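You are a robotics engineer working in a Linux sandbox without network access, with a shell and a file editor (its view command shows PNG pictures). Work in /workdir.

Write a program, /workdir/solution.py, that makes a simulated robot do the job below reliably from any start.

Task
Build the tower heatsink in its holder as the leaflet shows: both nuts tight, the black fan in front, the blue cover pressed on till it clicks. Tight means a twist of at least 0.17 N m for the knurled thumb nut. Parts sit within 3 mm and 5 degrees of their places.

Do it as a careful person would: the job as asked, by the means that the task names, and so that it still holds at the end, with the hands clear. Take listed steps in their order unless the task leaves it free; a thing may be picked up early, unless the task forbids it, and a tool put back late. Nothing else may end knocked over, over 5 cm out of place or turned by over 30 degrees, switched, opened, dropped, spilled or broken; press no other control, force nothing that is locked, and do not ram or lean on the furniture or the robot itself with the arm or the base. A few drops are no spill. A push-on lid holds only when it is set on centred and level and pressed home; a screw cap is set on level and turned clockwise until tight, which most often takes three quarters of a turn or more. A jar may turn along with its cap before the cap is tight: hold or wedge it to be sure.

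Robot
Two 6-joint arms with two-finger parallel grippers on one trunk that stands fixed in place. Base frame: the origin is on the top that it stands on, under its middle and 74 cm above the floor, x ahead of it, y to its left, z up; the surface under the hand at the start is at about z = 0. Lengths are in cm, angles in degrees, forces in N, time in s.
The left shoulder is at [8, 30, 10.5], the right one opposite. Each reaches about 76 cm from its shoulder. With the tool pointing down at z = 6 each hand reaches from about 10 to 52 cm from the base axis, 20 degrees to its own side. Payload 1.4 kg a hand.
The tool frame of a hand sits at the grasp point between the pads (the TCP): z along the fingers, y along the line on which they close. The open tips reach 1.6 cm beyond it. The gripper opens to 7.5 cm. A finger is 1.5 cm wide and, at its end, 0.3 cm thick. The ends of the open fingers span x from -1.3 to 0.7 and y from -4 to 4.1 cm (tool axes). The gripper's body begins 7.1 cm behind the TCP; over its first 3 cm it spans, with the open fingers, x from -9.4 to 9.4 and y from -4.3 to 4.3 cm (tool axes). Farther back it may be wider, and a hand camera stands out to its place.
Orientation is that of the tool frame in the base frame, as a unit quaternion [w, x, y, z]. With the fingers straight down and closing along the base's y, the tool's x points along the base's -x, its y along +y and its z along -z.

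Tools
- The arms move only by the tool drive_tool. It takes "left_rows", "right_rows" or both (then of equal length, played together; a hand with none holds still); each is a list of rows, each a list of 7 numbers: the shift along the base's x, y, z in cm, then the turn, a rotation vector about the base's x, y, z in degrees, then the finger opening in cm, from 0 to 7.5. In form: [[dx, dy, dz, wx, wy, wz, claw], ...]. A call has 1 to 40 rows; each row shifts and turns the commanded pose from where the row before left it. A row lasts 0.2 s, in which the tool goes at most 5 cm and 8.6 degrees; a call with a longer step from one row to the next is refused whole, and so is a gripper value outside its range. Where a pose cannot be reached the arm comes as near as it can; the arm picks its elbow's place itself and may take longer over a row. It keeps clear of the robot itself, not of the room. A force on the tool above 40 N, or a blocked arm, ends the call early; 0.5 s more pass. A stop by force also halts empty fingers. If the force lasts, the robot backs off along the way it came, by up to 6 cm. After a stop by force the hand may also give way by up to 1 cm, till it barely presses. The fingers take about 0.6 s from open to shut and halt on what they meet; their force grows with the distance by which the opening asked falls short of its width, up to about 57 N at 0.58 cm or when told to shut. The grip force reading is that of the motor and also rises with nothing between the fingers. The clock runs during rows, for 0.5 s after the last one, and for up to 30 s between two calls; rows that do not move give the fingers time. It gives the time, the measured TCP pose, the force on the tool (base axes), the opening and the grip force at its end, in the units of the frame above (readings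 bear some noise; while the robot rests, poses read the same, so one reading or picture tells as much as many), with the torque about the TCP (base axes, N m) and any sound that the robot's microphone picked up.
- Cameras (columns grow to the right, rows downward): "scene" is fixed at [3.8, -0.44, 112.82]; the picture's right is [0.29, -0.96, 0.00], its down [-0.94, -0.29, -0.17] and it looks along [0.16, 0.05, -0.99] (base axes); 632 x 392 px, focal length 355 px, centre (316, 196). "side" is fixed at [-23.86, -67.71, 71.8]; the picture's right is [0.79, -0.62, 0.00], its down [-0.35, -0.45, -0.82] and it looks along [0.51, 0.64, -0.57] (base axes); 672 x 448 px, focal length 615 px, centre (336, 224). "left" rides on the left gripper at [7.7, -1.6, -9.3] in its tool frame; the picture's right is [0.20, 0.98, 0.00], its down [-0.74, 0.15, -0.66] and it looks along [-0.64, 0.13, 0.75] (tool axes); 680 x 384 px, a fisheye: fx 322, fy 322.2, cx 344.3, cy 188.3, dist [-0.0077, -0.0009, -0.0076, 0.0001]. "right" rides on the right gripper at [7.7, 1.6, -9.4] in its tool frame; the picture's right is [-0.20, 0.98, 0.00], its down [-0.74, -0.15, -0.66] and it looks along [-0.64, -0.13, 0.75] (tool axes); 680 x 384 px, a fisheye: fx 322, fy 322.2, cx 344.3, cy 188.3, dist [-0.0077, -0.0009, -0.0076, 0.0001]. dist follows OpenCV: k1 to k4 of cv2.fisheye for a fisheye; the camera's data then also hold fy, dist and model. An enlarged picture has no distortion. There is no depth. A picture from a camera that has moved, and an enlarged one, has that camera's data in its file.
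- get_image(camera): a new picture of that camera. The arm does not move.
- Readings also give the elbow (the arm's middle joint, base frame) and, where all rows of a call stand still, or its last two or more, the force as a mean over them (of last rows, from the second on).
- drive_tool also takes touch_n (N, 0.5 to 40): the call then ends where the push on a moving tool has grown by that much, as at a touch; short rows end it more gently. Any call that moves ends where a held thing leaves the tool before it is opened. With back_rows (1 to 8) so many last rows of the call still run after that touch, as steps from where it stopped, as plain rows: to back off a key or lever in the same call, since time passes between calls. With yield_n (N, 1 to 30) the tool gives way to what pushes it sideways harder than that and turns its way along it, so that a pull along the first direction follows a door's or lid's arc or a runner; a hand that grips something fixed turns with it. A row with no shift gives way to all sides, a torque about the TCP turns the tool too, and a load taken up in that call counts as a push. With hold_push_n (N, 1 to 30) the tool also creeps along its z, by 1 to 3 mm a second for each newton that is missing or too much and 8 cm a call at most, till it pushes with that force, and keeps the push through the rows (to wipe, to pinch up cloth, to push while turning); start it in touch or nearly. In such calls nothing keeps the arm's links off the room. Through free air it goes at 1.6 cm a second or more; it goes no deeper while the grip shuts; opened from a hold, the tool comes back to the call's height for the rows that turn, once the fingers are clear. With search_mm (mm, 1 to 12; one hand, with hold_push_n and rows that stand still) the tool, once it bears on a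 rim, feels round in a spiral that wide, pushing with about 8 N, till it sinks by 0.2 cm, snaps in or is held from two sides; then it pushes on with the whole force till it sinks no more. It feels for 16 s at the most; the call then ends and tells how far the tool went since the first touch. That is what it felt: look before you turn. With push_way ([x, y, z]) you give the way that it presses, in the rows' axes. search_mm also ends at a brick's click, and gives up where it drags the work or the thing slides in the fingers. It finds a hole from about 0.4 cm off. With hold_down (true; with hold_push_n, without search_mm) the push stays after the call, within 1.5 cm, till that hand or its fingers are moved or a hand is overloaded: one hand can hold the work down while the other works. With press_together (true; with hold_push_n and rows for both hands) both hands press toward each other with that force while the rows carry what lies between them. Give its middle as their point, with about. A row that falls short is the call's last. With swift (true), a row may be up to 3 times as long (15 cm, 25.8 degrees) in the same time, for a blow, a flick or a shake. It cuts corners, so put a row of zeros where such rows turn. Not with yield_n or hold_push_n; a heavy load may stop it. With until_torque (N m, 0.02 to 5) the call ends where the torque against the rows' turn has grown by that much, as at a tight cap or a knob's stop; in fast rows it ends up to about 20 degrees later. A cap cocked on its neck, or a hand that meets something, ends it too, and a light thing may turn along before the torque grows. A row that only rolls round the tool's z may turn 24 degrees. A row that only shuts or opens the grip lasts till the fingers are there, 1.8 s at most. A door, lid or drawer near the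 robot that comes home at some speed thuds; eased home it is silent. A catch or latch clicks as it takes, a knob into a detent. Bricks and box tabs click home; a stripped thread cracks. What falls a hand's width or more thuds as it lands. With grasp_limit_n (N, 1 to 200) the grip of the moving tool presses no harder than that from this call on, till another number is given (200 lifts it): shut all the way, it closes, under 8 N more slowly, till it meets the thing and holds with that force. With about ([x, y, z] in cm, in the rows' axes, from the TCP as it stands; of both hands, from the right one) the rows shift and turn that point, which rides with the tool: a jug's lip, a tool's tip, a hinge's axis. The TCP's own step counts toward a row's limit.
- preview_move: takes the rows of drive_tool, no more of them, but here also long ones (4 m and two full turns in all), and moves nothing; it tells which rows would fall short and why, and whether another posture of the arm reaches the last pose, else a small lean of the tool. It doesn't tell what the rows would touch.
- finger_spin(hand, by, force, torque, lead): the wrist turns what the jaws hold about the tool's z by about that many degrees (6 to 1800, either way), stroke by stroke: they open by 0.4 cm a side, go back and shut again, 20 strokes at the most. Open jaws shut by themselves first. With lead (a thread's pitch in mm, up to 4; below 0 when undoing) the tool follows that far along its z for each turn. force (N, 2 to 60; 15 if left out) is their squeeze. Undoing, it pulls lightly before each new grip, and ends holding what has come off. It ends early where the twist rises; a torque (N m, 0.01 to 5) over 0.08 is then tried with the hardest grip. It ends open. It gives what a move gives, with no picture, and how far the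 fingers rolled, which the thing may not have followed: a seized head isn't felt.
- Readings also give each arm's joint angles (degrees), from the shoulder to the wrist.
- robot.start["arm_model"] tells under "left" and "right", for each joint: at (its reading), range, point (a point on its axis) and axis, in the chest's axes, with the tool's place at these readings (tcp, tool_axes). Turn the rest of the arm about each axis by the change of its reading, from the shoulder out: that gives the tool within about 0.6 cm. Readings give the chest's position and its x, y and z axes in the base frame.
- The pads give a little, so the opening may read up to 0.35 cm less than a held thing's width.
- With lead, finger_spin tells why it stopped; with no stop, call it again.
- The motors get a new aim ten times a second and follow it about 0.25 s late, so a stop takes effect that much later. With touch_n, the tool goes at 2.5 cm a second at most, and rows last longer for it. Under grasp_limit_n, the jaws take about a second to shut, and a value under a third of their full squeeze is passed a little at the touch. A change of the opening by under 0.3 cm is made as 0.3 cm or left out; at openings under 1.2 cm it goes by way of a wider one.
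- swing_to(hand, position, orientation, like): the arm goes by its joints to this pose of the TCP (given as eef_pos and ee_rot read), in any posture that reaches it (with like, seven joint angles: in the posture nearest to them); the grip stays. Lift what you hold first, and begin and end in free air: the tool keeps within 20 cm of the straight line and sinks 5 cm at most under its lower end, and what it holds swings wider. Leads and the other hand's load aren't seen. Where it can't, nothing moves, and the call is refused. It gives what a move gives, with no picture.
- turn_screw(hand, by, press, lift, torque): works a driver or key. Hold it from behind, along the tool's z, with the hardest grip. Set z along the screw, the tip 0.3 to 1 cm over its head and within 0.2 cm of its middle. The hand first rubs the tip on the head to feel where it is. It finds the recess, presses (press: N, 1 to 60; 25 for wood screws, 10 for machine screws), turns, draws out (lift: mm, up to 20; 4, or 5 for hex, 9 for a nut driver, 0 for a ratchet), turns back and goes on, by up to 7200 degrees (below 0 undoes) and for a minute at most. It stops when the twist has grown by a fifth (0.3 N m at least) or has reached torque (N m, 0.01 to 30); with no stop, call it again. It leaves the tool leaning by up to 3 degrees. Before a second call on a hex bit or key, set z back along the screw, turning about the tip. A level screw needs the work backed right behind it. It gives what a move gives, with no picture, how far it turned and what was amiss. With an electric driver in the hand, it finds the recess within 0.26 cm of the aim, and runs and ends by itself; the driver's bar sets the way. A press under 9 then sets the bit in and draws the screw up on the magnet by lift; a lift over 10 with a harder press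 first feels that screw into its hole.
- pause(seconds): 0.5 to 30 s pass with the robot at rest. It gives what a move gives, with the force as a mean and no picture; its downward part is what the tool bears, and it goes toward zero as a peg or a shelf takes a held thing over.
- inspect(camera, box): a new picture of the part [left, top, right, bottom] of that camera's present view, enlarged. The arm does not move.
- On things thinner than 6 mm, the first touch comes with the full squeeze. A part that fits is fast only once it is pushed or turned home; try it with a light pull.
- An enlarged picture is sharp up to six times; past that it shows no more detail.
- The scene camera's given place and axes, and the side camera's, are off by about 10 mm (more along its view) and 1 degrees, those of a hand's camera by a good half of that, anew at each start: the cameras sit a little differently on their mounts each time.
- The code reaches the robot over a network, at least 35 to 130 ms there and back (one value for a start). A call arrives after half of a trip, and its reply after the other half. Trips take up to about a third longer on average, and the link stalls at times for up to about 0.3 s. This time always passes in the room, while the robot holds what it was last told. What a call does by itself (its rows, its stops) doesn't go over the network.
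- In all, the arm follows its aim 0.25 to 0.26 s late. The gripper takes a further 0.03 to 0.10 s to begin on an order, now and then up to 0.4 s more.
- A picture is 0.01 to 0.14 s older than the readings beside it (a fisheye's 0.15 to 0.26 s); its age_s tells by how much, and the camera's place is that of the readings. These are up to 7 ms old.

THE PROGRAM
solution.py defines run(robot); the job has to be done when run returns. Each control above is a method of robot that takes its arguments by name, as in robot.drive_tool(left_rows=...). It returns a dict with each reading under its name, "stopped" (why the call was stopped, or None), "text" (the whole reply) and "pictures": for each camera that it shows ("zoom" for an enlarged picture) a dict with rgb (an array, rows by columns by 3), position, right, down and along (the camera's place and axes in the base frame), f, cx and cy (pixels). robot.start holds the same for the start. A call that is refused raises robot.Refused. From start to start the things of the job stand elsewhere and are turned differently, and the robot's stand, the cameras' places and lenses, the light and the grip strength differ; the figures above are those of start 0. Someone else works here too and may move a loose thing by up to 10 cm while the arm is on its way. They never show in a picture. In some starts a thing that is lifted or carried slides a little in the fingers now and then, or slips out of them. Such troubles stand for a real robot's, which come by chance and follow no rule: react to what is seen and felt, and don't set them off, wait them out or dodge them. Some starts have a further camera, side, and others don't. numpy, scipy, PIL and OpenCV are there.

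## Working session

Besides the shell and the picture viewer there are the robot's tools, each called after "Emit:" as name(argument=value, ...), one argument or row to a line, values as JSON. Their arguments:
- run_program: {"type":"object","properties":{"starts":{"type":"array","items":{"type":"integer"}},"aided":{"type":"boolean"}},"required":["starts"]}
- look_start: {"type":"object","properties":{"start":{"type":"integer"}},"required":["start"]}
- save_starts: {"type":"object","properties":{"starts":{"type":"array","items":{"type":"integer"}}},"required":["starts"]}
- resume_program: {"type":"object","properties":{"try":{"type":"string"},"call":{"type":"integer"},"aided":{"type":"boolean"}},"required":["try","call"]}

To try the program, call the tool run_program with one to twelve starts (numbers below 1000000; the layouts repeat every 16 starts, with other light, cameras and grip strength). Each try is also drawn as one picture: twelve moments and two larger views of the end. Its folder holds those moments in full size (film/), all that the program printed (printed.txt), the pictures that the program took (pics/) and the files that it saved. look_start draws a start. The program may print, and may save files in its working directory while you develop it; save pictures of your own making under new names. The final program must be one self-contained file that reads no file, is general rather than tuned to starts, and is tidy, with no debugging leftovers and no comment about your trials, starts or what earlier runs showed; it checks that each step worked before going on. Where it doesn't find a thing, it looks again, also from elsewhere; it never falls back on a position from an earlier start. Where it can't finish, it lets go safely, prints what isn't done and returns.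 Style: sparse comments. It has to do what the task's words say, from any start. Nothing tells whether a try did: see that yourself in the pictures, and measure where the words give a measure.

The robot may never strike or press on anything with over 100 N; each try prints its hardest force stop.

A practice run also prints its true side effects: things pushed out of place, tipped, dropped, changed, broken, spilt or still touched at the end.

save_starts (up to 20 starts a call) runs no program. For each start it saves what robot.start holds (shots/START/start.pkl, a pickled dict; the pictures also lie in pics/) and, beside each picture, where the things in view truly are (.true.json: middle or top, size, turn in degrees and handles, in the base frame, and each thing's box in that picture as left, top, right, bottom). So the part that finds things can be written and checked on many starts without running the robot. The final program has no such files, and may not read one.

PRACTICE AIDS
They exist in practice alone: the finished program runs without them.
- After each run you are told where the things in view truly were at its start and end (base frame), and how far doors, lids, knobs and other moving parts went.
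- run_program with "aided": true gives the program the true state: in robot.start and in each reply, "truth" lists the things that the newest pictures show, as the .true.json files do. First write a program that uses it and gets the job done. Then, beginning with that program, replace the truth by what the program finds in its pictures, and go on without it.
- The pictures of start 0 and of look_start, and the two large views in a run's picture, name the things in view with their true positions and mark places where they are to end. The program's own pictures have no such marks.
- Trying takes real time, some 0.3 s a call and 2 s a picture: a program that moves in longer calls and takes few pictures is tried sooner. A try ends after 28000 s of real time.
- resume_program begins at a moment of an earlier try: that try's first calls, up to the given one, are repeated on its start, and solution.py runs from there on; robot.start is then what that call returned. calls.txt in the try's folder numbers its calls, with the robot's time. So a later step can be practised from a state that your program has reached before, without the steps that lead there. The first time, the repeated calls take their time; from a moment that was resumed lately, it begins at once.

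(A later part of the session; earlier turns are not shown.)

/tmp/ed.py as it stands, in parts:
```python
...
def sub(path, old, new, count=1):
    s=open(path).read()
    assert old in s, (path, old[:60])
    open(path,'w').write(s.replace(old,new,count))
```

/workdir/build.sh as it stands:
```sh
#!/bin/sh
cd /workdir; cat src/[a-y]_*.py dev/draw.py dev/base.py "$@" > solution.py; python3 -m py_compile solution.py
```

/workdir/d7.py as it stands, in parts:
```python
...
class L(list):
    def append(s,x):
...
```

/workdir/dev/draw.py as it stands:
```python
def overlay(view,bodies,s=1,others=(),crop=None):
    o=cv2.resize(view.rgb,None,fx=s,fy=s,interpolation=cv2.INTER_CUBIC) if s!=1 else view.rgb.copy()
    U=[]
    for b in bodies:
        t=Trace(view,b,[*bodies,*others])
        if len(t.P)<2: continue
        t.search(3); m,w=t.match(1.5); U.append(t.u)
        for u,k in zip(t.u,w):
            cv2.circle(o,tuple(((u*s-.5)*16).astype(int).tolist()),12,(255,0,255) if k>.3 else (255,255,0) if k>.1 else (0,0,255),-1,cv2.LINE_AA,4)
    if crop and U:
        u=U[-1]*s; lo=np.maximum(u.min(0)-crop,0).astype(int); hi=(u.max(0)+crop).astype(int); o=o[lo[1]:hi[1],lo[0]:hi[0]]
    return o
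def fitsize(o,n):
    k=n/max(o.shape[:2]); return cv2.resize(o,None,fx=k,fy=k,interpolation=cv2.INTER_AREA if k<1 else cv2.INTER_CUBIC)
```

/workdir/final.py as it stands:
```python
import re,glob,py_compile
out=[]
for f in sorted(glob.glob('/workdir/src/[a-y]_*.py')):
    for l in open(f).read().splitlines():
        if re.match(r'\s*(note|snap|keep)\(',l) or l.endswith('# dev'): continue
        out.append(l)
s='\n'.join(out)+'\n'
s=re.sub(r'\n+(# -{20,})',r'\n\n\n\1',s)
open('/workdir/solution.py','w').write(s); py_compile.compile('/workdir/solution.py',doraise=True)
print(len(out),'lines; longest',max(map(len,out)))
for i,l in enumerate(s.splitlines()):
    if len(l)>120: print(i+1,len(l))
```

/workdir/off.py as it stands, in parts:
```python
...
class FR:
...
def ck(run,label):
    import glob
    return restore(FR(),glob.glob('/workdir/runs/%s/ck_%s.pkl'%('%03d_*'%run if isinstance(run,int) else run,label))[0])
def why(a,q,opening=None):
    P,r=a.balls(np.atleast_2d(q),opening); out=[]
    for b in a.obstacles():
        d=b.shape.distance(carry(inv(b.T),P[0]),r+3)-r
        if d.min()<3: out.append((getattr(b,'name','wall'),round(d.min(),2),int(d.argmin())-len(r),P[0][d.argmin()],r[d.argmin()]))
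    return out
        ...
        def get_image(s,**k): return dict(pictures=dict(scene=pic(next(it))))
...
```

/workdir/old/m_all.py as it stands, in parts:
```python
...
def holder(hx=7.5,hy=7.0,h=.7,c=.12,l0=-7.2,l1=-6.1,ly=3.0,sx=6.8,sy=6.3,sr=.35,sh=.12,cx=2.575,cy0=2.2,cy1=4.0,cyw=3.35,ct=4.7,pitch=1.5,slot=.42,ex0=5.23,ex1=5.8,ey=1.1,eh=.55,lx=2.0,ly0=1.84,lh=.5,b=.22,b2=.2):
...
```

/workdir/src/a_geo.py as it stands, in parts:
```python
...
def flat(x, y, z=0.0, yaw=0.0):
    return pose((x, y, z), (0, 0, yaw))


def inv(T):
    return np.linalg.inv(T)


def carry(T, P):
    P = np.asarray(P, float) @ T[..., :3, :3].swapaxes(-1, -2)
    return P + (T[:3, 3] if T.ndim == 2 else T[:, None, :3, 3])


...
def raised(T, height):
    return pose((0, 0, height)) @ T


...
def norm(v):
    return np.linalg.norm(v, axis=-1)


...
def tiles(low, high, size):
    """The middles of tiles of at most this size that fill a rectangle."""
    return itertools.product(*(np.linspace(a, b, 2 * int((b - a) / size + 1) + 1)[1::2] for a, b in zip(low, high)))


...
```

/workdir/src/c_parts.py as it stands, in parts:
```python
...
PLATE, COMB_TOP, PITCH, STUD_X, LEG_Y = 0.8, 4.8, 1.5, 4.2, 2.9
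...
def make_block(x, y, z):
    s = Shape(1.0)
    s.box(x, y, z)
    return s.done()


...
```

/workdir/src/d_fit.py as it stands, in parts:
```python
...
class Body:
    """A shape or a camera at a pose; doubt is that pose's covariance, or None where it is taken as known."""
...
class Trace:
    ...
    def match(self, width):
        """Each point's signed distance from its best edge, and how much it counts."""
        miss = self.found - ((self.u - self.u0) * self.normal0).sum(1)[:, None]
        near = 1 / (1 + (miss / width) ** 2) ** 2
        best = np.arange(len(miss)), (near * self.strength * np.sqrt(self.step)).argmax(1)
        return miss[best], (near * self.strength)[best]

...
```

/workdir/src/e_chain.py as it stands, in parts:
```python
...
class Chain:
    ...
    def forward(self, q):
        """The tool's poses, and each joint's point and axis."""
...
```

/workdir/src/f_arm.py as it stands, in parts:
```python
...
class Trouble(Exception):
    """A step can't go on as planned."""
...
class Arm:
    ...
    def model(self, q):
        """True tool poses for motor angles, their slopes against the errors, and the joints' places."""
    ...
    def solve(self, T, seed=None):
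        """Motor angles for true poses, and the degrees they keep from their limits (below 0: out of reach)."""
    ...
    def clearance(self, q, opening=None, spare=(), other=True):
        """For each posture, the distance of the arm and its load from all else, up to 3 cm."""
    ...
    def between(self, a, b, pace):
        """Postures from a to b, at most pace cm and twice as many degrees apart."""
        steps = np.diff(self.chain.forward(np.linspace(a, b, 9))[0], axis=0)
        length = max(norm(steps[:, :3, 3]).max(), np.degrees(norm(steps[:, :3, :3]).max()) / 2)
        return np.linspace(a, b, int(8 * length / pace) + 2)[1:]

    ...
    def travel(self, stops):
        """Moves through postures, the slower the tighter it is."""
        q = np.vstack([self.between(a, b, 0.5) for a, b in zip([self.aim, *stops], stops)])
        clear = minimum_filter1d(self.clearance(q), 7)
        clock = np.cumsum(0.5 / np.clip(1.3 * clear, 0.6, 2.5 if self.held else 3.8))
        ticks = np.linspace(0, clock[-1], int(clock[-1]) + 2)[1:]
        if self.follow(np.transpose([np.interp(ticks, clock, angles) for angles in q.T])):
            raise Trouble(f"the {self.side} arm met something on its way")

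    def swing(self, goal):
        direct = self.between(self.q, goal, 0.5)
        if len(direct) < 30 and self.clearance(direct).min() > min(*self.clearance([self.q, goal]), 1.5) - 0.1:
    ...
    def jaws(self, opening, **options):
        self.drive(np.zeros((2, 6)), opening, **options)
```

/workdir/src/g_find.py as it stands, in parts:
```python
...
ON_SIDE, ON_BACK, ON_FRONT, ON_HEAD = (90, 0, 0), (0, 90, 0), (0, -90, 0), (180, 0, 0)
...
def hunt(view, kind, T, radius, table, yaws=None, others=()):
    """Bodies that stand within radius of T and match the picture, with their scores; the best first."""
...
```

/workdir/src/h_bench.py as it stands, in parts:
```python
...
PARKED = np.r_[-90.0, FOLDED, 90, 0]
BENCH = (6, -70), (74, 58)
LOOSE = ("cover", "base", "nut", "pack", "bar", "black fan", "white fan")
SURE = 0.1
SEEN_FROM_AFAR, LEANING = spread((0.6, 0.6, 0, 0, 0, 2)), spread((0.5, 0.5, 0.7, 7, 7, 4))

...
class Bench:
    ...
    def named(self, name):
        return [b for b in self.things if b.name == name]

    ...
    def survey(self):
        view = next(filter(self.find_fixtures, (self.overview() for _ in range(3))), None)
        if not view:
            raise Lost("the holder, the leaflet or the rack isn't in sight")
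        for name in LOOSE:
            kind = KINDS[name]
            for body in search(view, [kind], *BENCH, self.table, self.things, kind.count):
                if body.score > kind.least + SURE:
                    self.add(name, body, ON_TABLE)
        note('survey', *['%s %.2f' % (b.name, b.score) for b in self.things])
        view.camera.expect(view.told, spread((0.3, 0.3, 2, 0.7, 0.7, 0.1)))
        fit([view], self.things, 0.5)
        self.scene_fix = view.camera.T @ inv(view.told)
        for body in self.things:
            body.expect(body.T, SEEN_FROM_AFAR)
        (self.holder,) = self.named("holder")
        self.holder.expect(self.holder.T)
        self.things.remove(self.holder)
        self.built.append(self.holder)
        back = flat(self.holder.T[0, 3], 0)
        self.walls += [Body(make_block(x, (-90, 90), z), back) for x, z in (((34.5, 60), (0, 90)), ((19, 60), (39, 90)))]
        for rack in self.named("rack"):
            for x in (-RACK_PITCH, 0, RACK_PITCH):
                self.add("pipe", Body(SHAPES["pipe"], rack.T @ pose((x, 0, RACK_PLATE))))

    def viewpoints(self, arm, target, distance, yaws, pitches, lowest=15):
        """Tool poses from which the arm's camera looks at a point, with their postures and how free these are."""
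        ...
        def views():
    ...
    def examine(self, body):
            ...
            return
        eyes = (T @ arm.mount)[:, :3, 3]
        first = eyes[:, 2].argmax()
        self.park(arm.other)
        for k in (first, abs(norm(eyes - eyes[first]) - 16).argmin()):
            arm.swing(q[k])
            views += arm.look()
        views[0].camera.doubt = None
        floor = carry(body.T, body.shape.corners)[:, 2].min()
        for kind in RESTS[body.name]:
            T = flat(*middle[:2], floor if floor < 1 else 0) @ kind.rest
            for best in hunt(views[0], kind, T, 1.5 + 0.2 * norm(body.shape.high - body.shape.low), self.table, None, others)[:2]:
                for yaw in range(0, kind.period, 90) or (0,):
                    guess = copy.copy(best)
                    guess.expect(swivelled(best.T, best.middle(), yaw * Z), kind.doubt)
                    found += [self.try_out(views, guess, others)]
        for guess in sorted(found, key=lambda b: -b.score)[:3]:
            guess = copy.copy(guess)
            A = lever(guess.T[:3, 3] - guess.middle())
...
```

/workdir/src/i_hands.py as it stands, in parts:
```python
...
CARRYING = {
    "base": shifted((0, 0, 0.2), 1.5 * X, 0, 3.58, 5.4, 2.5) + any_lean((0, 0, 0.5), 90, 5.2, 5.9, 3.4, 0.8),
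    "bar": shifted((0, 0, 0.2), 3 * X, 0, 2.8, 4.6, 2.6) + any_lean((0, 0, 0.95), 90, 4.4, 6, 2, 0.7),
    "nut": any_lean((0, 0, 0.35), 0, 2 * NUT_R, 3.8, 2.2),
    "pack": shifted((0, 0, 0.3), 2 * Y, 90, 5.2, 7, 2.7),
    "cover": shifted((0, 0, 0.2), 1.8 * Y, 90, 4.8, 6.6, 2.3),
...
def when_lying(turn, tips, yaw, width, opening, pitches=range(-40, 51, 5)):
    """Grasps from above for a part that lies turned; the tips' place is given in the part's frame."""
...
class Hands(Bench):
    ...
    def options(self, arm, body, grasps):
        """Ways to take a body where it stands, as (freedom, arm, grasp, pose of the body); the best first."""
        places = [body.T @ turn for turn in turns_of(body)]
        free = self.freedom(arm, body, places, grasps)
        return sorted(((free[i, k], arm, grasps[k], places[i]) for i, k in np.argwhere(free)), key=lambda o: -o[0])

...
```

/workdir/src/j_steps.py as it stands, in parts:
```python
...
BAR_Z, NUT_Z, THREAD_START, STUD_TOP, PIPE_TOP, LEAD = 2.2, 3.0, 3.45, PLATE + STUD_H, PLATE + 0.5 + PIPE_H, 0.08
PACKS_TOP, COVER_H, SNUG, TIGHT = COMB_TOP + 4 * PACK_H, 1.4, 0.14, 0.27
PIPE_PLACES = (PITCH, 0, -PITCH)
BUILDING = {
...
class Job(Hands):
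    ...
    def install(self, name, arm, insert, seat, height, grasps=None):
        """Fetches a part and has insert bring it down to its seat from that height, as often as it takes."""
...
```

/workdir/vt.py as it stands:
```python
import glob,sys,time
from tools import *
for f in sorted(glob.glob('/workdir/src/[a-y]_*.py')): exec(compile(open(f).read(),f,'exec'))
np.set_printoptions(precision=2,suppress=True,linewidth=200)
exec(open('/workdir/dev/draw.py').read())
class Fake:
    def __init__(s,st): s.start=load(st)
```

```bash
cd /workdir; cat off.py; cat sum.sh; cat dd.sh; cat dry.py | head -120
```

```text
exec(open("/workdir/vt.py").read())
import os
os.makedirs('/tmp/off',exist_ok=True); _d=os.getcwd(); os.chdir('/tmp/off'); exec(open('/workdir/dev/base.py').read()); os.chdir(_d)
class FR:
    start=None; Refused=Exception
def note(*a): print(*['%.2f'%x if isinstance(x,(float,np.floating)) else x for x in a])
G=builtins.G; G['note']=note
def ck(run,label):
    import glob
    return restore(FR(),glob.glob('/workdir/runs/%s/ck_%s.pkl'%('%03d_*'%run if isinstance(run,int) else run,label))[0])
def why(a,q,opening=None):
    P,r=a.balls(np.atleast_2d(q),opening); out=[]
    for b in a.obstacles():
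        d=b.shape.distance(carry(inv(b.T),P[0]),r+3)-r
        if d.min()<3: out.append((getattr(b,'name','wall'),round(d.min(),2),int(d.argmin())-len(r),P[0][d.argmin()],r[d.argmin()]))
    return out
def shp(n): return SHAPES[n] if isinstance(n,str) else make_fingers(n)
def dump(path):
    d=pickle.load(open(path,'rb')); cam=Body(None,d['cam'],spread((.5,.5,.5,2,2,2))); vs=[]
    for p,sc in d['views']:
        v=View(dict(p,rgb=cv2.imdecode(p['rgb'],1)),cam); v.screens=[(shp(n),T) for n,T in sc]; vs.append(v)
    def B(n,T): b=Body(shp(n),T); b.name=n; return b
    d['views']=vs; d['bodies']=[B(*x) for x in d['bodies']]; d['others']=[B(*x) for x in d['others']]; return d
def pfit(make,p,free,cases,reach=(6,4,3,2.5,2.5),sig=.3):
    """cases: (views, body, others, mover); make(p)->Shape"""
    p=dict(p); p0=dict(p)
    for r in reach:
        S=make(p); D={k:make({**p,k:p[k]+.004}) for k in free}
        H=np.eye(len(free))/sig**2; g=np.array([(p0[k]-p[k])/sig**2 for k in free]); sc=[]
        for views,body,others,mover in cases:
            body.shape=S; fit(views,[body],r*.02,others); sc.append(agreement(views,body,others))
            Js=[];ws=[];ms=[]
            for v in views:
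                t=Trace(v,body,others)
                if len(t.P)<8: continue
                t.search(r); m,w=t.match(r*.5); sl=t.slopes(); eye=carry(inv(body.T),v.camera.T[:3,3]); cols=[]
                for k in free:
                    P=D[k].edges(eye)[0]
                    if len(P)!=len(S.edges(eye)[0]): print('count',k); cols.append(0*m); continue
                    d=(P[t.index]-t.P)/.004; d[norm(d)>5]=0; cols.append((sl*(d@body.T[:3,:3].T)).sum(1))
                Js.append(np.c_[np.array(cols).T,sl,np.radians(np.cross(t.world-body.T[:3,3],sl))]); ws.append(w*t.weight/r**2); ms.append(m)
            if not Js: continue
            J,w,m=np.vstack(Js),np.concatenate(ws),np.concatenate(ms); A=(J.T*w)@J; b=J.T@(w*m); n=len(free)
            K=A[:n,n:]@np.linalg.inv(A[n:,n:]+np.linalg.inv(spread((.5,.5,.5,2,2,2)))); H+=A[:n,:n]-K@A[n:,:n]; g+=b[:n]-K@b[n:]
        for k,s in zip(free,np.linalg.solve(H,g)): p[k]+=float(s)
    print('agree',np.round(sc,2)); print({k:'%.3f+-%.3f'%(p[k],s) for k,s in zip(free,np.sqrt(np.diag(np.linalg.inv(H))))}); return p
def replay_overview(j,run,n):
    import json
    from PIL import Image
    def pic(n):
        f=glob.glob('/workdir/runs/%s/pics/%03d_*.png'%(run,n))[0]; d=json.load(open(f[:-3]+'json')); d['rgb']=np.array(Image.open(f).convert('RGB')); return d
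    it=iter(range(n,n+9))
    class Rb:
        def get_image(s,**k): return dict(pictures=dict(scene=pic(next(it))))
        def inspect(s,**k): return dict(pictures=dict(zoom=pic(next(it))))
    j.robot=Rb(); return j.overview()
#!/bin/sh
# sum.sh RUNNO : one block per start
cd /workdir; for r in runs/$1_*; do echo "== $r $(cat $r/printed.txt | tail -3 | cut -c1-150) | $(grep CHECKPOINT $r/log.txt | grep step | sed 's/.*t=\([0-9]*\).*/\1/' | tr '\n' ' ')"; grep -E "^[0-9]+ +(TROUBLE|STOP|HEARD|SLID|slipped|find|GAVE${2:+|$2})" $r/log.txt | sed 's/np.float64//g; s/array//g; s/\(\.[0-9][0-9]\)[0-9]*/\1/g; s/  */ /g; s/\b0\./\./g; s/stopped in row [0-9]* //; s/: the force on the tool passed its limit at//; s/(the readings.*//' | cut -c1-70 | tr '\n' ';' | cut -c1-${W:-900}; echo; done
#!/bin/sh
# dd.sh A B : two dry runs in parallel
cd /workdir; export OMP_NUM_THREADS=1 OPENBLAS_NUM_THREADS=1
python3 dry.py "$1" > /tmp/a.txt 2>&1 & python3 dry.py "$2" > /tmp/b.txt 2>&1; wait; cat /tmp/a.txt /tmp/b.txt | sed 's/Not done.*//; s/The heatsink is built./ok/' | awk '/^==/{printf "\n%s",$0;next} /^   cpu/{printf "%s",$0;next} {printf "\n%s",$0}'
exec(open('/workdir/off.py').read())
import json
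LAY=pickle.load(open('/workdir/layouts.pkl','rb'))
START=pickle.load(open('/workdir/shots/0/start.pkl','rb'))
class Rob:
    start=START; Refused=KeyError
NM={'copper base block':'base','clamp bar':'bar','fin pack':'pack','slide-on fan':'fan','knurled thumb nut':'nut','top cover':'cover'}
OUT=[]; VERB=False
def note(*a):
    if a[0] in('TROUBLE','GAVE UP','rrt','relay','spans','watchers') or VERB: OUT.append(' '.join('%.2f'%x if isinstance(x,(float,np.floating)) else str(x) for x in a))
G['note']=note; G['keep']=G['snap']=lambda *a:None; G['truly']=lambda *a:''
def follow(s,q,claws=None,**o):
    q=np.array(q); j=s.job; T=s.chain.forward(np.vstack([s.aim,q]))[0]; d=gap(T[1:],T[:-1])
    if norm(d[:,:3]).max()>5 or norm(d[:,3:]).max()>8.6: OUT.append('ROW TOO LONG %.1f %.1f'%(norm(d[:,:3]).max(),norm(d[:,3:]).max()))
    if s.chain.room(q).min()<0: OUT.append('LIMIT %s %.1f'%(j.doing,s.chain.room(q).min()))
    P=np.vstack([s.between(a,b,.5) for a,b in zip([s.aim,*q],q)]); j.rows+=len(q)+4
    caller=[f.function for f in __import__('inspect').stack()[1:5]]
    free='travel' in caller
    held=s.held
    if not free: s.held=None
    c=s.clearance(P,None if claws is None else 3.0,spare=[] if free else [j.top,held,j.target]+[j.holder]*(j.doing=='base')+[b for b in j.built[1:] if b.name in('base','bar')]); s.held=held
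    if c.min()<0.15:
        s.held=held if free else None
        OUT.append('TIGHT %s %s %.2f %s'%(j.doing,'/'.join(caller[:3]),c.min(),[(n,float(d),k) for n,d,k,*_ in why(s,P[c.argmin()]) if d<.3 and k<-2][:3])); s.held=held
    s.q=s.aim=q[-1]
def jaws(s,o,**k): s.claw=o; s.opening=o if o else s.job.width
Arm.follow=follow; Arm.jaws=jaws
class Dry(Job):
    rows=0; doing=''; target=None; width=0
    def prepare(s):
        for a in s.arms: a.job=s; a.q=a.aim=PARKED; a.errors[:6]=s.rng.normal(size=6)*[1,.7,.7,2,2,2]; a.errors[9:11]=s.rng.normal(size=2)*.8
        H=s.H; s.holder=Body(SHAPES['holder'],flat(*H,0,0)); s.holder.name='holder'; s.built.append(s.holder)
        back=flat(H[0],0)
        s.walls += [Body(make_block(x, (-90, 90), z), back) for x, z in (((34.5, 60), (0, 90)), ((19, 60), (39, 90)))]
        s.add('rack',Body(SHAPES['rack'],flat(H[0]+7.4,H[1]+29)))
        for x in (-4,0,4): s.add('pipe',Body(SHAPES['pipe'],flat(H[0]+7.4+x,H[1]+29,.7)))
        for y in (54,-49): s.add('carton',Body(SHAPES['carton'],flat(H[0]+11,H[1]+y)))
        s.add('leaflet',Body(SHAPES['leaflet'],flat(H[0]+s.leaf[0],H[1]+s.leaf[1])))
        for n,T in s.parts: s.add(n,Body(KINDS[n].shape,T))
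    def study(s,*a): return True
    def check_grip(s,*a): pass
    def examine(s,*a): pass
    def sight(s,*a): return 1
    watch=sight
    def seated(s,*a): return True
    def take(s,arm,body,g):
        s.width=g.width; s.target=body; return Job.take(s,arm,body,g)
    def install(s,name,*a):
        s.doing=name; return Job.install(s,name,*a)
    def press_cover(s):
        s.right.snapped=True; s.target=s.built[-1]; Job.press_cover(s)
Arm.look=lambda s:None
_f=Arm.follow
def f2(s,q,claws=None,**o):
    _f(s,q,claws,**o)
    if o.get('until_torque') or claws is not None or s.job.doing=='nut': s.torque=np.array([0,0,1.]) if claws is None or len(claws)==len(q) and claws[-2] else np.zeros(3)
    return 'stop' if o.get('until_torque') else None
Arm.follow=f2
def layout(k):
    th=LAY[k%16]; H=np.array([32,-5.5]) if [t for t in th if 'pipe' in t['name']][0]['centre'][1]>21 else np.array([37,-10.5])
    parts=[]; fans=['black fan','white fan']
    for t in th:
        n=NM.get(t['name'])
        if n: parts.append((fans.pop(0) if n=='fan' else n,flat(*t['centre'][:2],0,t['yaw']-90)))
    lf=[t for t in th if 'leaflet' in t['name']]
    leaf=(lf[0]['centre'][0]-9.6-H[0],lf[0]['centre'][1]-H[1]) if lf else {0:(16.6,2.3),2:(16.9,6.5),4:(16.2,4.1),5:(15.1,16.3)}.get(k%16,(15,1))
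    return H,parts,leaf
def scramble(k,rng):
    H,parts,leaf=layout(k); out=[]
    fixed=[Body(SHAPES['holder'],flat(*H)),Body(SHAPES['rack'],flat(H[0]+7.4,H[1]+29)),Body(SHAPES['leaflet'],flat(H[0]+leaf[0],H[1]+leaf[1])),Body(make_robot_stand(0),np.eye(4))]+[Body(SHAPES['carton'],flat(H[0]+11,H[1]+y)) for y in (54,-49)]
    for i,(n,_) in enumerate(parts):
        for _ in range(999):
            H2,p2,_=layout(rng.integers(16))
            if H2[0]!=H[0]: continue
            T=[T for m,T in p2 if m==n]; T=T[rng.integers(len(T))]; T=flat(*(T[:2,3]+rng.normal(size=2)*1.5),0,rng.uniform(0,360))
            b=Body(KINDS[n].shape,T)
            if all(c.shape.distance(carry(inv(c.T)@T,b.shape.skin),3).min()>1.5 for c in fixed) and not(T[0,3]>H[0]+leaf[0]-2 and abs(T[1,3]-H[1]-leaf[1])<24): break
        fixed.append(b); out.append((n,T))
    return H,out,leaf
def dry(k):
    OUT.clear(); j=Dry(Rob()); j.rng=np.random.default_rng(k); j.H,j.parts,j.leaf=layout(k) if k<100 else scramble(k,j.rng); t=time.time()
    print('==',k,end=' '); j.build(); return j,time.time()-t
if __name__=='__main__':
    pat=os.environ.get('PAT','TROUBLE|GAVE|TIGHT|LIMIT|ROW')
    for k in eval(sys.argv[1]):
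        j,t=dry(k); import re
        print('   cpu %.0f rows %d relays %s spans %s'%(t,j.rows,[o.split()[1] for o in OUT if o.startswith('relay')],[int(max(np.ptp(eval('[%s]'%','.join(x.split()))) for x in re.findall(r'\[(.*?)\]',o))) for o in OUT if o.startswith('spans')]))
        print('     rrt',[o[4:] for o in OUT if o.startswith('rrt') and o!='rrt 0 2.20'])
        for o in list(dict.fromkeys(o for o in OUT if re.match(pat,o)))[:8]: print('    ',o[:170])
        sys.stdout.flush()
```

```bash
cd /workdir; ls runs/046_start19; sed -n 179,183p runs/046_start19/calls.txt | cut -c1-1800; cat runs/046_start19/printed.txt | head
```

```text
calls.txt
ck_held1.pkl
ck_held10.pkl
ck_held11.pkl
ck_held12.pkl
ck_held13.pkl
ck_held14.pkl
ck_held2.pkl
ck_held3.pkl
ck_held4.pkl
ck_held5.pkl
ck_held6.pkl
ck_held7.pkl
ck_held8.pkl
ck_held9.pkl
ck_step00.pkl
ck_step01.pkl
ck_step02.pkl
ck_step03.pkl
ck_step04.pkl
ck_step05.pkl
ck_step06.pkl
ck_step07.pkl
ck_step08.pkl
ck_step09.pkl
ck_step10.pkl
ck_step11.pkl
ck_step12.pkl
ck_step13.pkl
ck_step14.pkl
ck_step15.pkl
dbg
film
film.png
log.txt
moves.txt
pics
printed.txt
solution.py
179 315.9 s drive_tool
180 316.0 s get_image
181 321.4 s drive_tool
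182 322.9 s drive_tool
183 324.3 s drive_tool
The heatsink is built.
```

```bash
cd /workdir; cat > /tmp/x1.py <<'E'
exec(open('/workdir/off.py').read())
j=ck('046_start19','step04'); a=j.left; bar=j.named('bar')[0]
g=[g for g in CARRYING['bar'] if g.pitch==25 and g.yaw==0]
print([ (x.T[:3,3]) for x in g])
print(bar.T[:3,3], a.errors[:12])
ways=j.options(a,bar,CARRYING['bar']); print([(round(w[0],2),w[2].pitch,w[2].yaw,w[2].T[:3,3]) for w in ways[:5]])
free,_,g,place=ways[0]
a.held=bar; a.grasp=g; a.grip=inv(g.T); a.opening=2.7; j.things.remove(bar)
a.q=a.aim=a.solve(raised(place@g.T,2.9))[0][0]
print('start',a.chain.forward(a.q)[0][0][:3,3],a.q)
def travel(stops):
    q=np.vstack([a.between(x,y,1.5) for x,y in zip([a.aim,*stops],stops)])
    for x in q:
        T=a.model(x)[0][0]; print(T[:3,3],'%.2f'%a.clearance(x)[0],[(n,float(d)) for n,d,*_ in why(a,x)], '%.2f'%carry(T@a.grip,bar.shape.skin)[:,2].min())
a.travel=travel
goal=a.solve(raised(flat(23.55,10.36,0,-30),2.5)@g.T)[0][0]
a.swing(goal)
E
python3 /tmp/x1.py
```

```text
[array([-0.51,  0.  ,  1.73]), array([-3.51,  0.  ,  1.73]), array([2.49, 0.  , 1.73])]
[60.96 26.19  0.  ] [ 0.22  0.09 -0.17 -4.31  0.34  2.53  0.36  0.05  0.03 -1.11  0.29 -0.01]
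[(np.float64(0.98), 25, 0, array([-0.51,  0.  ,  1.73])), (np.float64(0.95), 30, 0, array([-0.63,  0.  ,  1.72])), (np.float64(0.92), 35, 0, array([-0.73,  0.  ,  1.7 ])), (np.float64(0.9), 40, 0, array([-0.83,  0.  ,  1.67])), (np.float64(0.88), 45, 0, array([-0.93,  0.  ,  1.63]))]
start [59.93 26.61  4.4 ] [  2.78  61.73  29.52  69.12  82.61 -18.28]
[60.48 26.37  4.63] 2.83 [('carton', 2.83), ('wall', 0.36)] 2.90
[59.86 26.41  5.6 ] 3.00 [('wall', 0.09)] 3.85
[59.2  26.45  6.54] 3.00 [('wall', -0.2)] 4.77
[58.5  26.49  7.46] 3.00 [('wall', -0.51)] 5.68
[57.88 25.16  7.8 ] 3.00 [('wall', -0.83)] 6.00
[57.19 23.86  8.11] 2.98 [('rack', 2.98), ('wall', -1.16)] 6.30
[56.43 22.6   8.39] 2.42 [('rack', 2.42), ('wall', -1.52)] 6.57
[55.6  21.39  8.65] 2.30 [('rack', 2.3), ('wall', -1.34)] 6.82
[54.72 20.21  8.89] 2.53 [('rack', 2.53), ('wall', -0.99)] 7.05
[53.77 19.09  9.09] 2.75 [('rack', 2.75), ('wall', -0.65)] 7.24
[52.77 18.01  9.27] 2.86 [('rack', 2.86), ('wall', -0.33)] 7.41
[51.72 16.99  9.41] 2.99 [('rack', 2.99), ('wall', -0.02)] 7.55
[50.61 16.03  9.53] 2.24 [('leaflet', 2.24), ('wall', 0.28)] 7.67
[49.47 15.12  9.62] 2.76 [('leaflet', 2.76), ('wall', 0.56)] 7.75
[48.28 14.27  9.67] 3.00 [('wall', 0.82)] 7.80
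[47.05 13.49  9.69] 3.00 [('wall', 1.07)] 7.82
[45.79 12.76  9.68] 3.00 [('wall', 1.3)] 7.81
[44.5  12.11  9.64] 3.00 [('wall', 1.51)] 7.77
[43.18 11.52  9.56] 3.00 [('wall', 1.71)] 7.69
[41.85 10.99  9.45] 3.00 [('wall', 1.89)] 7.58
[40.49 10.54  9.31] 3.00 [('wall', 2.05)] 7.44
[39.12 10.15  9.13] 3.00 [('wall', 2.2)] 7.27
[37.74  9.83  8.91] 3.00 [('wall', 2.32)] 7.06
[36.36  9.58  8.66] 3.00 [('wall', 2.43)] 6.81
[34.97  9.4   8.38] 3.00 [('wall', 2.52)] 6.54
[33.59  9.28  8.06] 3.00 [('wall', 2.59)] 6.22
[32.22  9.23  7.7 ] 3.00 [('wall', 2.64)] 5.88
[30.85  9.25  7.31] 3.00 [('wall', 2.68)] 5.50
[29.5   9.33  6.88] 3.00 [('wall', 2.69)] 5.08
[28.17  9.47  6.42] 3.00 [('wall', 2.69)] 4.63
[26.87  9.67  5.93] 3.00 [('nut', 3.0), ('wall', 2.67)] 4.15
[25.58  9.93  5.4 ] 3.00 [('wall', 2.63)] 3.63
[24.33 10.25  4.83] 3.00 [('wall', 2.57)] 3.08
[23.1  10.62  4.23] 3.00 [('wall', 3.0), ('wall', 2.49)] 2.50
[23.1  10.62  4.23] 3.00 [('wall', 3.0), ('wall', 2.49)] 2.50
```

```bash
cd /workdir; grep -H "TROUBLE" runs/04[0-9]_*/log.txt | cut -c1-140; python3 - <<'E'
import re,glob
import numpy as np
# free-air moves that end with a large force
for f in sorted(glob.glob('/workdir/runs/04[1-6]_*/moves.txt')):
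    L=[l for l in open(f) if not l.startswith('#')]
    for l in L:
        m=re.match(r'(\d+) drive t(\d+) (.) n(\d+) d\[(.*?)\] c(\S+) (.*?)-> p\[(.*?)\] F\[(.*?)\] M\[(.*?)\]',l)
        if not m: continue
        d=np.array(m[5].split(),float); F=np.array(m[9].split(),float)
        if np.linalg.norm(d[:3])>10 and np.linalg.norm(F)>6: print(f[14:25],l[:200].strip())
E
```

```text
runs/040_start0/log.txt:126 TROUBLE the pipe sticks on its way down
runs/040_start0/log.txt:209 TROUBLE the pipe sticks on its way down
runs/040_start0/log.txt:251 TROUBLE the pipe sticks on its way down
runs/040_start0/log.txt:294 TROUBLE the pipe sticks on its way down
runs/040_start0/log.txt:386 TROUBLE the pipe sticks on its way down
runs/040_start0/log.txt:427 TROUBLE the pipe sticks on its way down
runs/040_start1/log.txt:790 TROUBLE the black fan can't be taken
runs/040_start3/log.txt:641 TROUBLE the white fan slipped out of the fingers
runs/040_start3/log.txt:865 TROUBLE the white fan can't be taken
runs/040_start3/log.txt:1087 TROUBLE the white fan can't be taken
runs/040_start3/log.txt:1309 TROUBLE the white fan can't be taken
runs/040_start3/log.txt:1531 TROUBLE the white fan can't be taken
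runs/040_start3/log.txt:1753 TROUBLE the white fan can't be taken
runs/040_start3/log.txt:1975 TROUBLE the white fan can't be taken
runs/040_start3/log.txt:2197 TROUBLE the white fan can't be taken
runs/040_start4/log.txt:599 TROUBLE the pack slipped out of the fingers
runs/040_start4/log.txt:642 TROUBLE the pack slipped out of the fingers
runs/040_start4/log.txt:855 TROUBLE the black fan can't be taken
runs/040_start4/log.txt:963 TROUBLE the black fan can't be taken
runs/040_start4/log.txt:1071 TROUBLE the black fan can't be taken
runs/040_start4/log.txt:1179 TROUBLE the black fan can't be taken
runs/040_start4/log.txt:1287 TROUBLE the black fan can't be taken
runs/040_start4/log.txt:1395 TROUBLE the black fan can't be taken
runs/040_start4/log.txt:1503 TROUBLE the black fan can't be taken
runs/040_start4/log.txt:1611 TROUBLE the black fan can't be taken
runs/040_start7/log.txt:433 TROUBLE the pack slipped out of the fingers
runs/040_start7/log.txt:483 TROUBLE the pack sticks on its way down
runs/040_start7/log.txt:517 TROUBLE the pack sticks on its way down
runs/040_start7/log.txt:550 TROUBLE the pack sticks on its way down
runs/040_start7/log.txt:584 TROUBLE the pack sticks on its way down
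runs/040_start7/log.txt:620 TROUBLE the pack sticks on its way down
runs/040_start7/log.txt:653 TROUBLE the pack sticks on its way down
runs/040_start7/log.txt:690 TROUBLE the pack sticks on its way down
runs/041_start10/log.txt:743 TROUBLE the white fan sticks on its way down
runs/041_start11/log.txt:781 TROUBLE the black fan doesn't go into its grooves
runs/041_start8/log.txt:239 TROUBLE the nut slipped out of the fingers
runs/042_start0/log.txt:294 TROUBLE the left arm met something on its way
runs/042_start0/log.txt:481 TROUBLE the bar doesn't go in
runs/042_start0/log.txt:596 TROUBLE the bar doesn't go in
runs/042_start0/log.txt:695 TROUBLE the bar doesn't go in
runs/042_start0/log.txt:1025 TROUBLE the nut doesn't go in
runs/042_start0/log.txt:1455 TROUBLE no hand can take the cover
runs/042_start0/log.txt:1455 TROUBLE no hand can take the cover
runs/042_start0/log.txt:1455 TROUBLE no hand can take the cover
runs/042_start0/log.txt:1455 TROUBLE no hand can take the cover
runs/042_start0/log.txt:1455 TROUBLE no hand can take the cover
runs/042_start0/log.txt:1455 TROUBLE no hand can take the cover
runs/042_start0/log.txt:1455 TROUBLE no hand can take the cover
runs/042_start0/log.txt:1455 TROUBLE no hand can take the cover
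runs/042_start15/log.txt:659 TROUBLE the white fan slipped out of the fingers
runs/042_start4/log.txt:698 TROUBLE the pack slipped out of the fingers
runs/042_start4/log.txt:870 TROUBLE the cover slipped out of the fingers
runs/044_start17/log.txt:610 TROUBLE the pack slipped out of the fingers
runs/044_start17/log.txt:685 TROUBLE the white fan slipped out of the fingers
runs/044_start17/log.txt:812 TROUBLE the black fan slipped out of the fingers
runs/044_start18/log.txt:563 TROUBLE the pack slipped out of the fingers
runs/044_start18/log.txt:710 TROUBLE the black fan slipped out of the fingers
runs/044_start22/log.txt:491 TROUBLE the pack slipped out of the fingers
runs/044_start22/log.txt:553 TROUBLE the pack slipped out of the fingers
runs/044_start22/log.txt:586 TROUBLE the right arm can't reach its goal
runs/044_start22/log.txt:587 TROUBLE the right arm can't reach its goal
runs/044_start22/log.txt:588 TROUBLE the right arm can't reach its goal
runs/044_start22/log.txt:589 TROUBLE the right arm can't reach its goal
runs/044_start22/log.txt:590 TROUBLE the right arm can't reach its goal
runs/044_start22/log.txt:591 TROUBLE the right arm can't reach its goal
runs/044_start23/log.txt:600 TROUBLE the white fan slipped out of the fingers
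runs/044_start23/log.txt:635 TROUBLE the white fan slipped out of the fingers
runs/046_start19/log.txt:182 TROUBLE the left arm is held up
runs/046_start20/log.txt:623 TROUBLE the white fan slipped out of the fingers
runs/046_start22/log.txt:497 TROUBLE the pack slipped out of the fingers
042_start0/ 294 drive t456 l n32 d[29.3  33.26 -0.55  8.31 21.65 12.76] c7.50  -> p[51.14 23.29  7.01] F[-2.8  3.   5.4] M[-0.51 -0.83  0.02] o7.46 g0 stopped in row 29 (left hand): the force on the tool passed i
046_start19 181 drive t321 l n22 d[-36.85 -14.73  -1.06   1.71  -0.48  -9.73] c0.00  -> p[25.35 11.64  4.18] F[ 4.61  2.67 10.42] M[-0.13 -0.24  0.08] o2.69 g54
```

```bash
cd /workdir; cp solution.py /tmp/solution_dev.py; cat > solution.py <<'E'
def run(robot):
    s = robot.start
    print(s['text'])
    for k in range(2):
        r = robot.pause(seconds=0.5)
        print(r['left_eef_pos'], r['left_ee_rot'], r['left_wrist_force'], r['left_joint angles'])
    for c in ('scene', 'left', 'right'):
        r = robot.get_image(camera=c)
E
```

```text
(no output)
```

Emit:
resume_program(
  try="046_start19",
  call=181,
  aided=true,
)

```text
start 19: the program ran to its end; ended at 324 s after 5 calls; force stops 0; side effects: tw bar is still touched; picture: runs/047_start19/film.png
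truly, at the start (base frame, cm): copper base block middle [28.2, 19.4, 1.6], turned 58.0 degrees; looped heat pipe middle [40.6, 18.5, 7.0], turned -90.0 degrees; looped heat pipe middle [44.4, 18.5, 7.0], turned -90.0 degrees; looped heat pipe middle [48.4, 18.5, 7.0], turned -90.0 degrees; clamp bar middle [60.1, 26.3, 0.9], turned -110.0 degrees; fin pack middle [18.6, -14.3, 1.0], turned 95.0 degrees; fin pack middle [23.1, -40.1, 1.0], turned -98.0 degrees; fin pack middle [16.2, -1.3, 1.0], turned -49.0 degrees; fin pack middle [36.5, -43.7, 1.0], turned -40.0 degrees; slide-on fan middle [35.1, -26.2, 4.2], turned -116.0 degrees; slide-on fan middle [44.8, -31.8, 4.2], turned -128.0 degrees; knurled thumb nut middle [25.6, -1.1, 0.7], turned -63.0 degrees; knurled thumb nut middle [33.5, 6.2, 0.7], turned -114.0 degrees; top cover middle [45.5, 1.7, 0.7], turned -105.0 degrees; carton middle [48.0, 43.5, 4.5], turned 0.0 degrees; tower heatsink leaflet middle [62.2, -10.5, 13.3], turned -91.0 degrees
truly, at the end (base frame, cm): copper base block middle [37.0, -10.5, 2.4], turned -90.0 degrees; looped heat pipe middle [38.6, -10.5, 7.6], turned -90.0 degrees; looped heat pipe middle [37.1, -10.5, 7.6], turned -90.0 degrees; looped heat pipe middle [35.5, -10.5, 7.6], turned -90.0 degrees; clamp bar middle [23.6, 10.3, 3.4], turned -120.0 degrees; fin pack middle [18.6, -14.3, 1.0], turned 95.0 degrees; fin pack middle [23.1, -40.1, 1.0], turned -98.0 degrees; fin pack middle [16.2, -1.3, 1.0], turned -49.0 degrees; fin pack middle [36.5, -43.7, 1.0], turned -40.0 degrees; slide-on fan middle [35.1, -26.2, 4.2], turned -116.0 degrees; slide-on fan middle [44.8, -31.8, 4.2], turned -128.0 degrees; knurled thumb nut middle [25.6, -1.1, 0.7], turned -63.0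 degrees; knurled thumb nut middle [33.5, 6.2, 0.7], turned -114.0 degrees; top cover middle [45.5, 1.7, 0.7], turned -105.0 degrees; carton middle [48.0, 43.5, 4.5], turned 0.0 degrees; tower heatsink leaflet middle [62.2, -10.5, 13.3], turned -91.0 degrees
t: 321.4
left_eef_pos: [25.38, 11.65, 4.19]
left_ee_rot: [0.218, 0.267, 0.938, -0.021]
left_wrist_force: [1.1, 1.4, 2.7]
left_mean force: [4.6, 2.84, 10.79]
left_ft_torque: [-0.07, -0.23, 0.08]
left_opening: 2.69
left_finger_force: 53.5
left_joint angles: [48.1, -9.8, 0.0, 133.6, 33.3, 101.0, 14.0]
left_elbow: [4.31, 31.82, 36.49]
right_eef_pos: [6.09, -53.49, 18.05]
right_ee_rot: [0.088, 0.701, 0.703, -0.085]
right_wrist_force: [0.1, -0.1, 0.2]
right_mean force: [0.08, 0.22, 0.15]
right_ft_torque: [0.0, -0.01, 0.02]
right_opening: 7.49
right_finger_force: 0.0
right_joint angles: [-90.0, -10.0, 0.0, 100.1, 75.9, 89.8, 0.0]
right_elbow: [6.0, -27.4, 36.5]
left joints allow a turn about the tool's z of: [140.0, -110.0]
chest position: [0.0, 0.01, 10.5]
chest axes: [[1.0, 0.0, 0.0], [0.0, 1.0, 0.0], [0.0, 0.0, 1.0]]
[23.56, 11.96, 3.73] [0.175, 0.279, 0.944, -0.032] [0.4, 1.8, -0.8] [48.2, -9.6, 0.0, 133.6, 36.8, 97.3, 14.0]
[23.57, 11.94, 3.74] [0.175, 0.279, 0.944, -0.032] [0.2, 2.0, -0.9] [48.2, -9.6, 0.0, 133.5, 36.8, 97.3, 14.0]
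```

```bash
cd /workdir; cp /tmp/solution_dev.py solution.py; python3 final.py; cp solution.py /tmp/final.py; ./build.sh dev/t.py; awk 'length>120{print FILENAME": "FNR": "$0}' /tmp/final.py
```

```text
2218 lines; longest 130
116 121
1227 121
1345 121
1363 121
1452 130
1589 124
2192 122
/tmp/final.py: 116:     return np.array(list(itertools.product(*(np.linspace(*span, n) if np.ndim(span) else [span] for span in (x, y, z)))))
/tmp/final.py: 1227:     found = [b for x, y in tiles(low, high, 15) for b in hunt(view, kind, flat(x, y), 11, table) if b.score > kind.least]
/tmp/final.py: 1345:         self.walls += [Body(make_block(x, (-90, 90), z), back) for x, z in (((34.5, 60), (0, 90)), ((19, 60), (39, 90)))]
/tmp/final.py: 1363:         q = np.vstack([self.viewpoints(arm, target, far, range(-60, 61, 15), range(-15, 40, 10))[1] for far in (22, 30)])
/tmp/final.py: 1452:             for best in hunt(views[0], kind, T, 1.5 + 0.2 * norm(body.shape.high - body.shape.low), self.table, None, others)[:2]:
/tmp/final.py: 1589:     "nut": when_lying(ON_SIDE, (0, -0.3, 0.62), 0, NUT_H, 2.8, (0,)) + when_lying(ON_HEAD, (0, 0, 1.05), 0, 2 * NUT_R, 3.8),
/tmp/final.py: 2192:             yield "the fin packs", lambda z=z: self.install("pack", right, self.set_pack, place(0, z), PIPE_TOP + 1.1 - z)
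```

```bash
cd /workdir; cp -r src old/src_046; cat > /tmp/e.py <<'E'
exec(open('/workdir/ed.py').read())
sub('src/a_geo.py','''    return np.array(list(itertools.product(*(np.linspace(*span, n) if np.ndim(span) else [span] for span in (x, y, z)))))''',
'''    axes = [np.linspace(*span, n) if np.ndim(span) else [span] for span in (x, y, z)]
    return np.array(list(itertools.product(*axes)))''')
sub('src/g_find.py','''    found = [b for x, y in tiles(low, high, 15) for b in hunt(view, kind, flat(x, y), 11, table) if b.score > kind.least]
    return sorted(found, key=lambda b: -b.score)[:1]''','''    found = [b for x, y in tiles(low, high, 15) for b in hunt(view, kind, flat(x, y), 11, table)]
    return sorted((b for b in found if b.score > kind.least), key=lambda b: -b.score)[:1]''')
sub('src/h_bench.py','''        back = flat(self.holder.T[0, 3], 0)
        self.walls += [Body(make_block(x, (-90, 90), z), back) for x, z in (((34.5, 60), (0, 90)), ((19, 60), (39, 90)))]''',
'''        for x, z in (BACK_WALL, SHELF):
            self.walls.append(Body(make_block(x, (-90, 90), z), flat(self.holder.T[0, 3], 0)))''')
sub('src/h_bench.py','''BENCH = (6, -70), (74, 58)
''','''BENCH = (6, -70), (74, 58)
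# Spans in x, from the holder, and in z.
BACK_WALL, SHELF = ((34.5, 60), (0, 90)), ((19, 60), (39, 90))
''')
sub('src/h_bench.py','''        q = np.vstack([self.viewpoints(arm, target, far, range(-60, 61, 15), range(-15, 40, 10))[1] for far in (22, 30)])
''','''        yaws, pitches = range(-60, 61, 15), range(-15, 40, 10)
        q = np.vstack([self.viewpoints(arm, target, far, yaws, pitches)[1] for far in (22, 30)])
''')
sub('src/h_bench.py','''        floor = carry(body.T, body.shape.corners)[:, 2].min()
''','''        floor = carry(body.T, body.shape.corners)[:, 2].min()
        radius = 1.5 + 0.2 * norm(body.shape.high - body.shape.low)
''')
sub('src/h_bench.py','''hunt(views[0], kind, T, 1.5 + 0.2 * norm(body.shape.high - body.shape.low), self.table, None, others)[:2]:''','''hunt(views[0], kind, T, radius, self.table, None, others)[:2]:''')
sub('src/i_hands.py','''2.8, (0,)) + when_lying(ON_HEAD, (0, 0, 1.05)''','''2.8, (0,))
    + when_lying(ON_HEAD, (0, 0, 1.05)''')
sub('src/j_steps.py','''            yield "the fin packs", lambda z=z: self.install("pack", right, self.set_pack, place(0, z), PIPE_TOP + 1.1 - z)''',
'''            yield "the fin packs", lambda z=z: self.install("pack", right, self.set_pack, place(0, z), HOVER - z)''')
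sub('src/j_steps.py','''PIPE_PLACES = (PITCH, 0, -PITCH)''','''PIPE_PLACES, HOVER = (PITCH, 0, -PITCH), PIPE_TOP + 1.1''')
sub('src/f_arm.py','''            raise Trouble(f"the {self.side} arm met something on its way")
''','''            raise Trouble(f"the {self.side} arm met something on its way")
        if abs(self.aim - self.q).max() > 3:
            self.jaws(self.claw)
''')
E
python3 /tmp/e.py; cat > lint.py <<'E'
import ast,sys,collections,re
src=open('/workdir/solution.py').read(); t=ast.parse(src)
for f in ast.walk(t):
    if isinstance(f,ast.FunctionDef):
        st=collections.Counter(); ld=collections.Counter()
        for n in ast.walk(f):
            if isinstance(n,ast.Name): (st if isinstance(n.ctx,ast.Store) else ld)[n.id]+=1
            if isinstance(n,ast.AugAssign) and isinstance(n.target,ast.Name): pass
        for k in st:
            if not ld[k] and k!='_': print('unused local',f.name,k)
        for a in f.args.args:
            if not ld[a.arg] and a.arg!='self': print('unused arg',f.name,a.arg)
words=collections.Counter(re.findall(r'[A-Za-z_]\w*',src))
for n in ast.walk(t):
    if isinstance(n,(ast.FunctionDef,ast.ClassDef)) and words[n.name]<2: print('unused def',n.name)
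for n in t.body:
    if isinstance(n,ast.Assign):
        for m in ast.walk(n):
            if isinstance(m,ast.Name) and isinstance(m.ctx,ast.Store) and words[m.id]<2: print('unused const',m.id)
for n in ast.walk(t):
    if isinstance(n,ast.Attribute) and isinstance(n.ctx,ast.Store):
        if not any(isinstance(m,ast.Attribute) and m.attr==n.attr and isinstance(m.ctx,ast.Load) for m in ast.walk(t)): print('unused attr',n.attr)
import builtins
defined=set(dir(builtins))|{n.id for n in ast.walk(t) if isinstance(n,ast.Name) and isinstance(n.ctx,ast.Store)}|{n.name for n in ast.walk(t) if isinstance(n,(ast.FunctionDef,ast.ClassDef,ast.ExceptHandler))}|{n.arg for n in ast.walk(t) if isinstance(n,ast.arg)}|{(a.asname or a.name) for n in ast.walk(t) if isinstance(n,(ast.Import,ast.ImportFrom)) for a in n.names}
print('undefined',{n.id for n in ast.walk(t) if isinstance(n,ast.Name)}-defined)
E
python3 final.py; python3 lint.py; grep -n "'" solution.py | grep -v '"' | head; grep -n "^\s*#" solution.py | grep -v -- "-----"
```

```text
2226 lines; longest 120
unused local align share
unused local lower stopped
unused def tilt_of
unused def run
unused attr picture
unused attr force
undefined set()
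263:# Each has its origin under its middle and the holder's axes when in place: x from front to back, z up.
2044:            # The wrist can't hold the bar level above the pipes, so its front end leads.
263:# Each has its origin under its middle and the holder's axes when in place: x from front to back, z up.
401:# Sections of a finger in tool axes: z, x of the flat and of the curved side, y of the inner and outer face.
731:# How far an arm may be off its readings: joint zeros, sag, foot, tool, and a part that holds only nearby.
1043:# Colours as (log red/green, log blue/green).
1091:# The ways in which a part can rest on the table; the further back, the more it takes to stand it up.
1243:# Spans in x, from the holder, and in z.
1502:        # In glare the colour may be missing, but then the lines have to agree all the better.
1515:# How far a part may move in its place.
2044:            # The wrist can't hold the bar level above the pipes, so its front end leads.
2109:                # At the limit of their grip the fingers slide round the nut.
```

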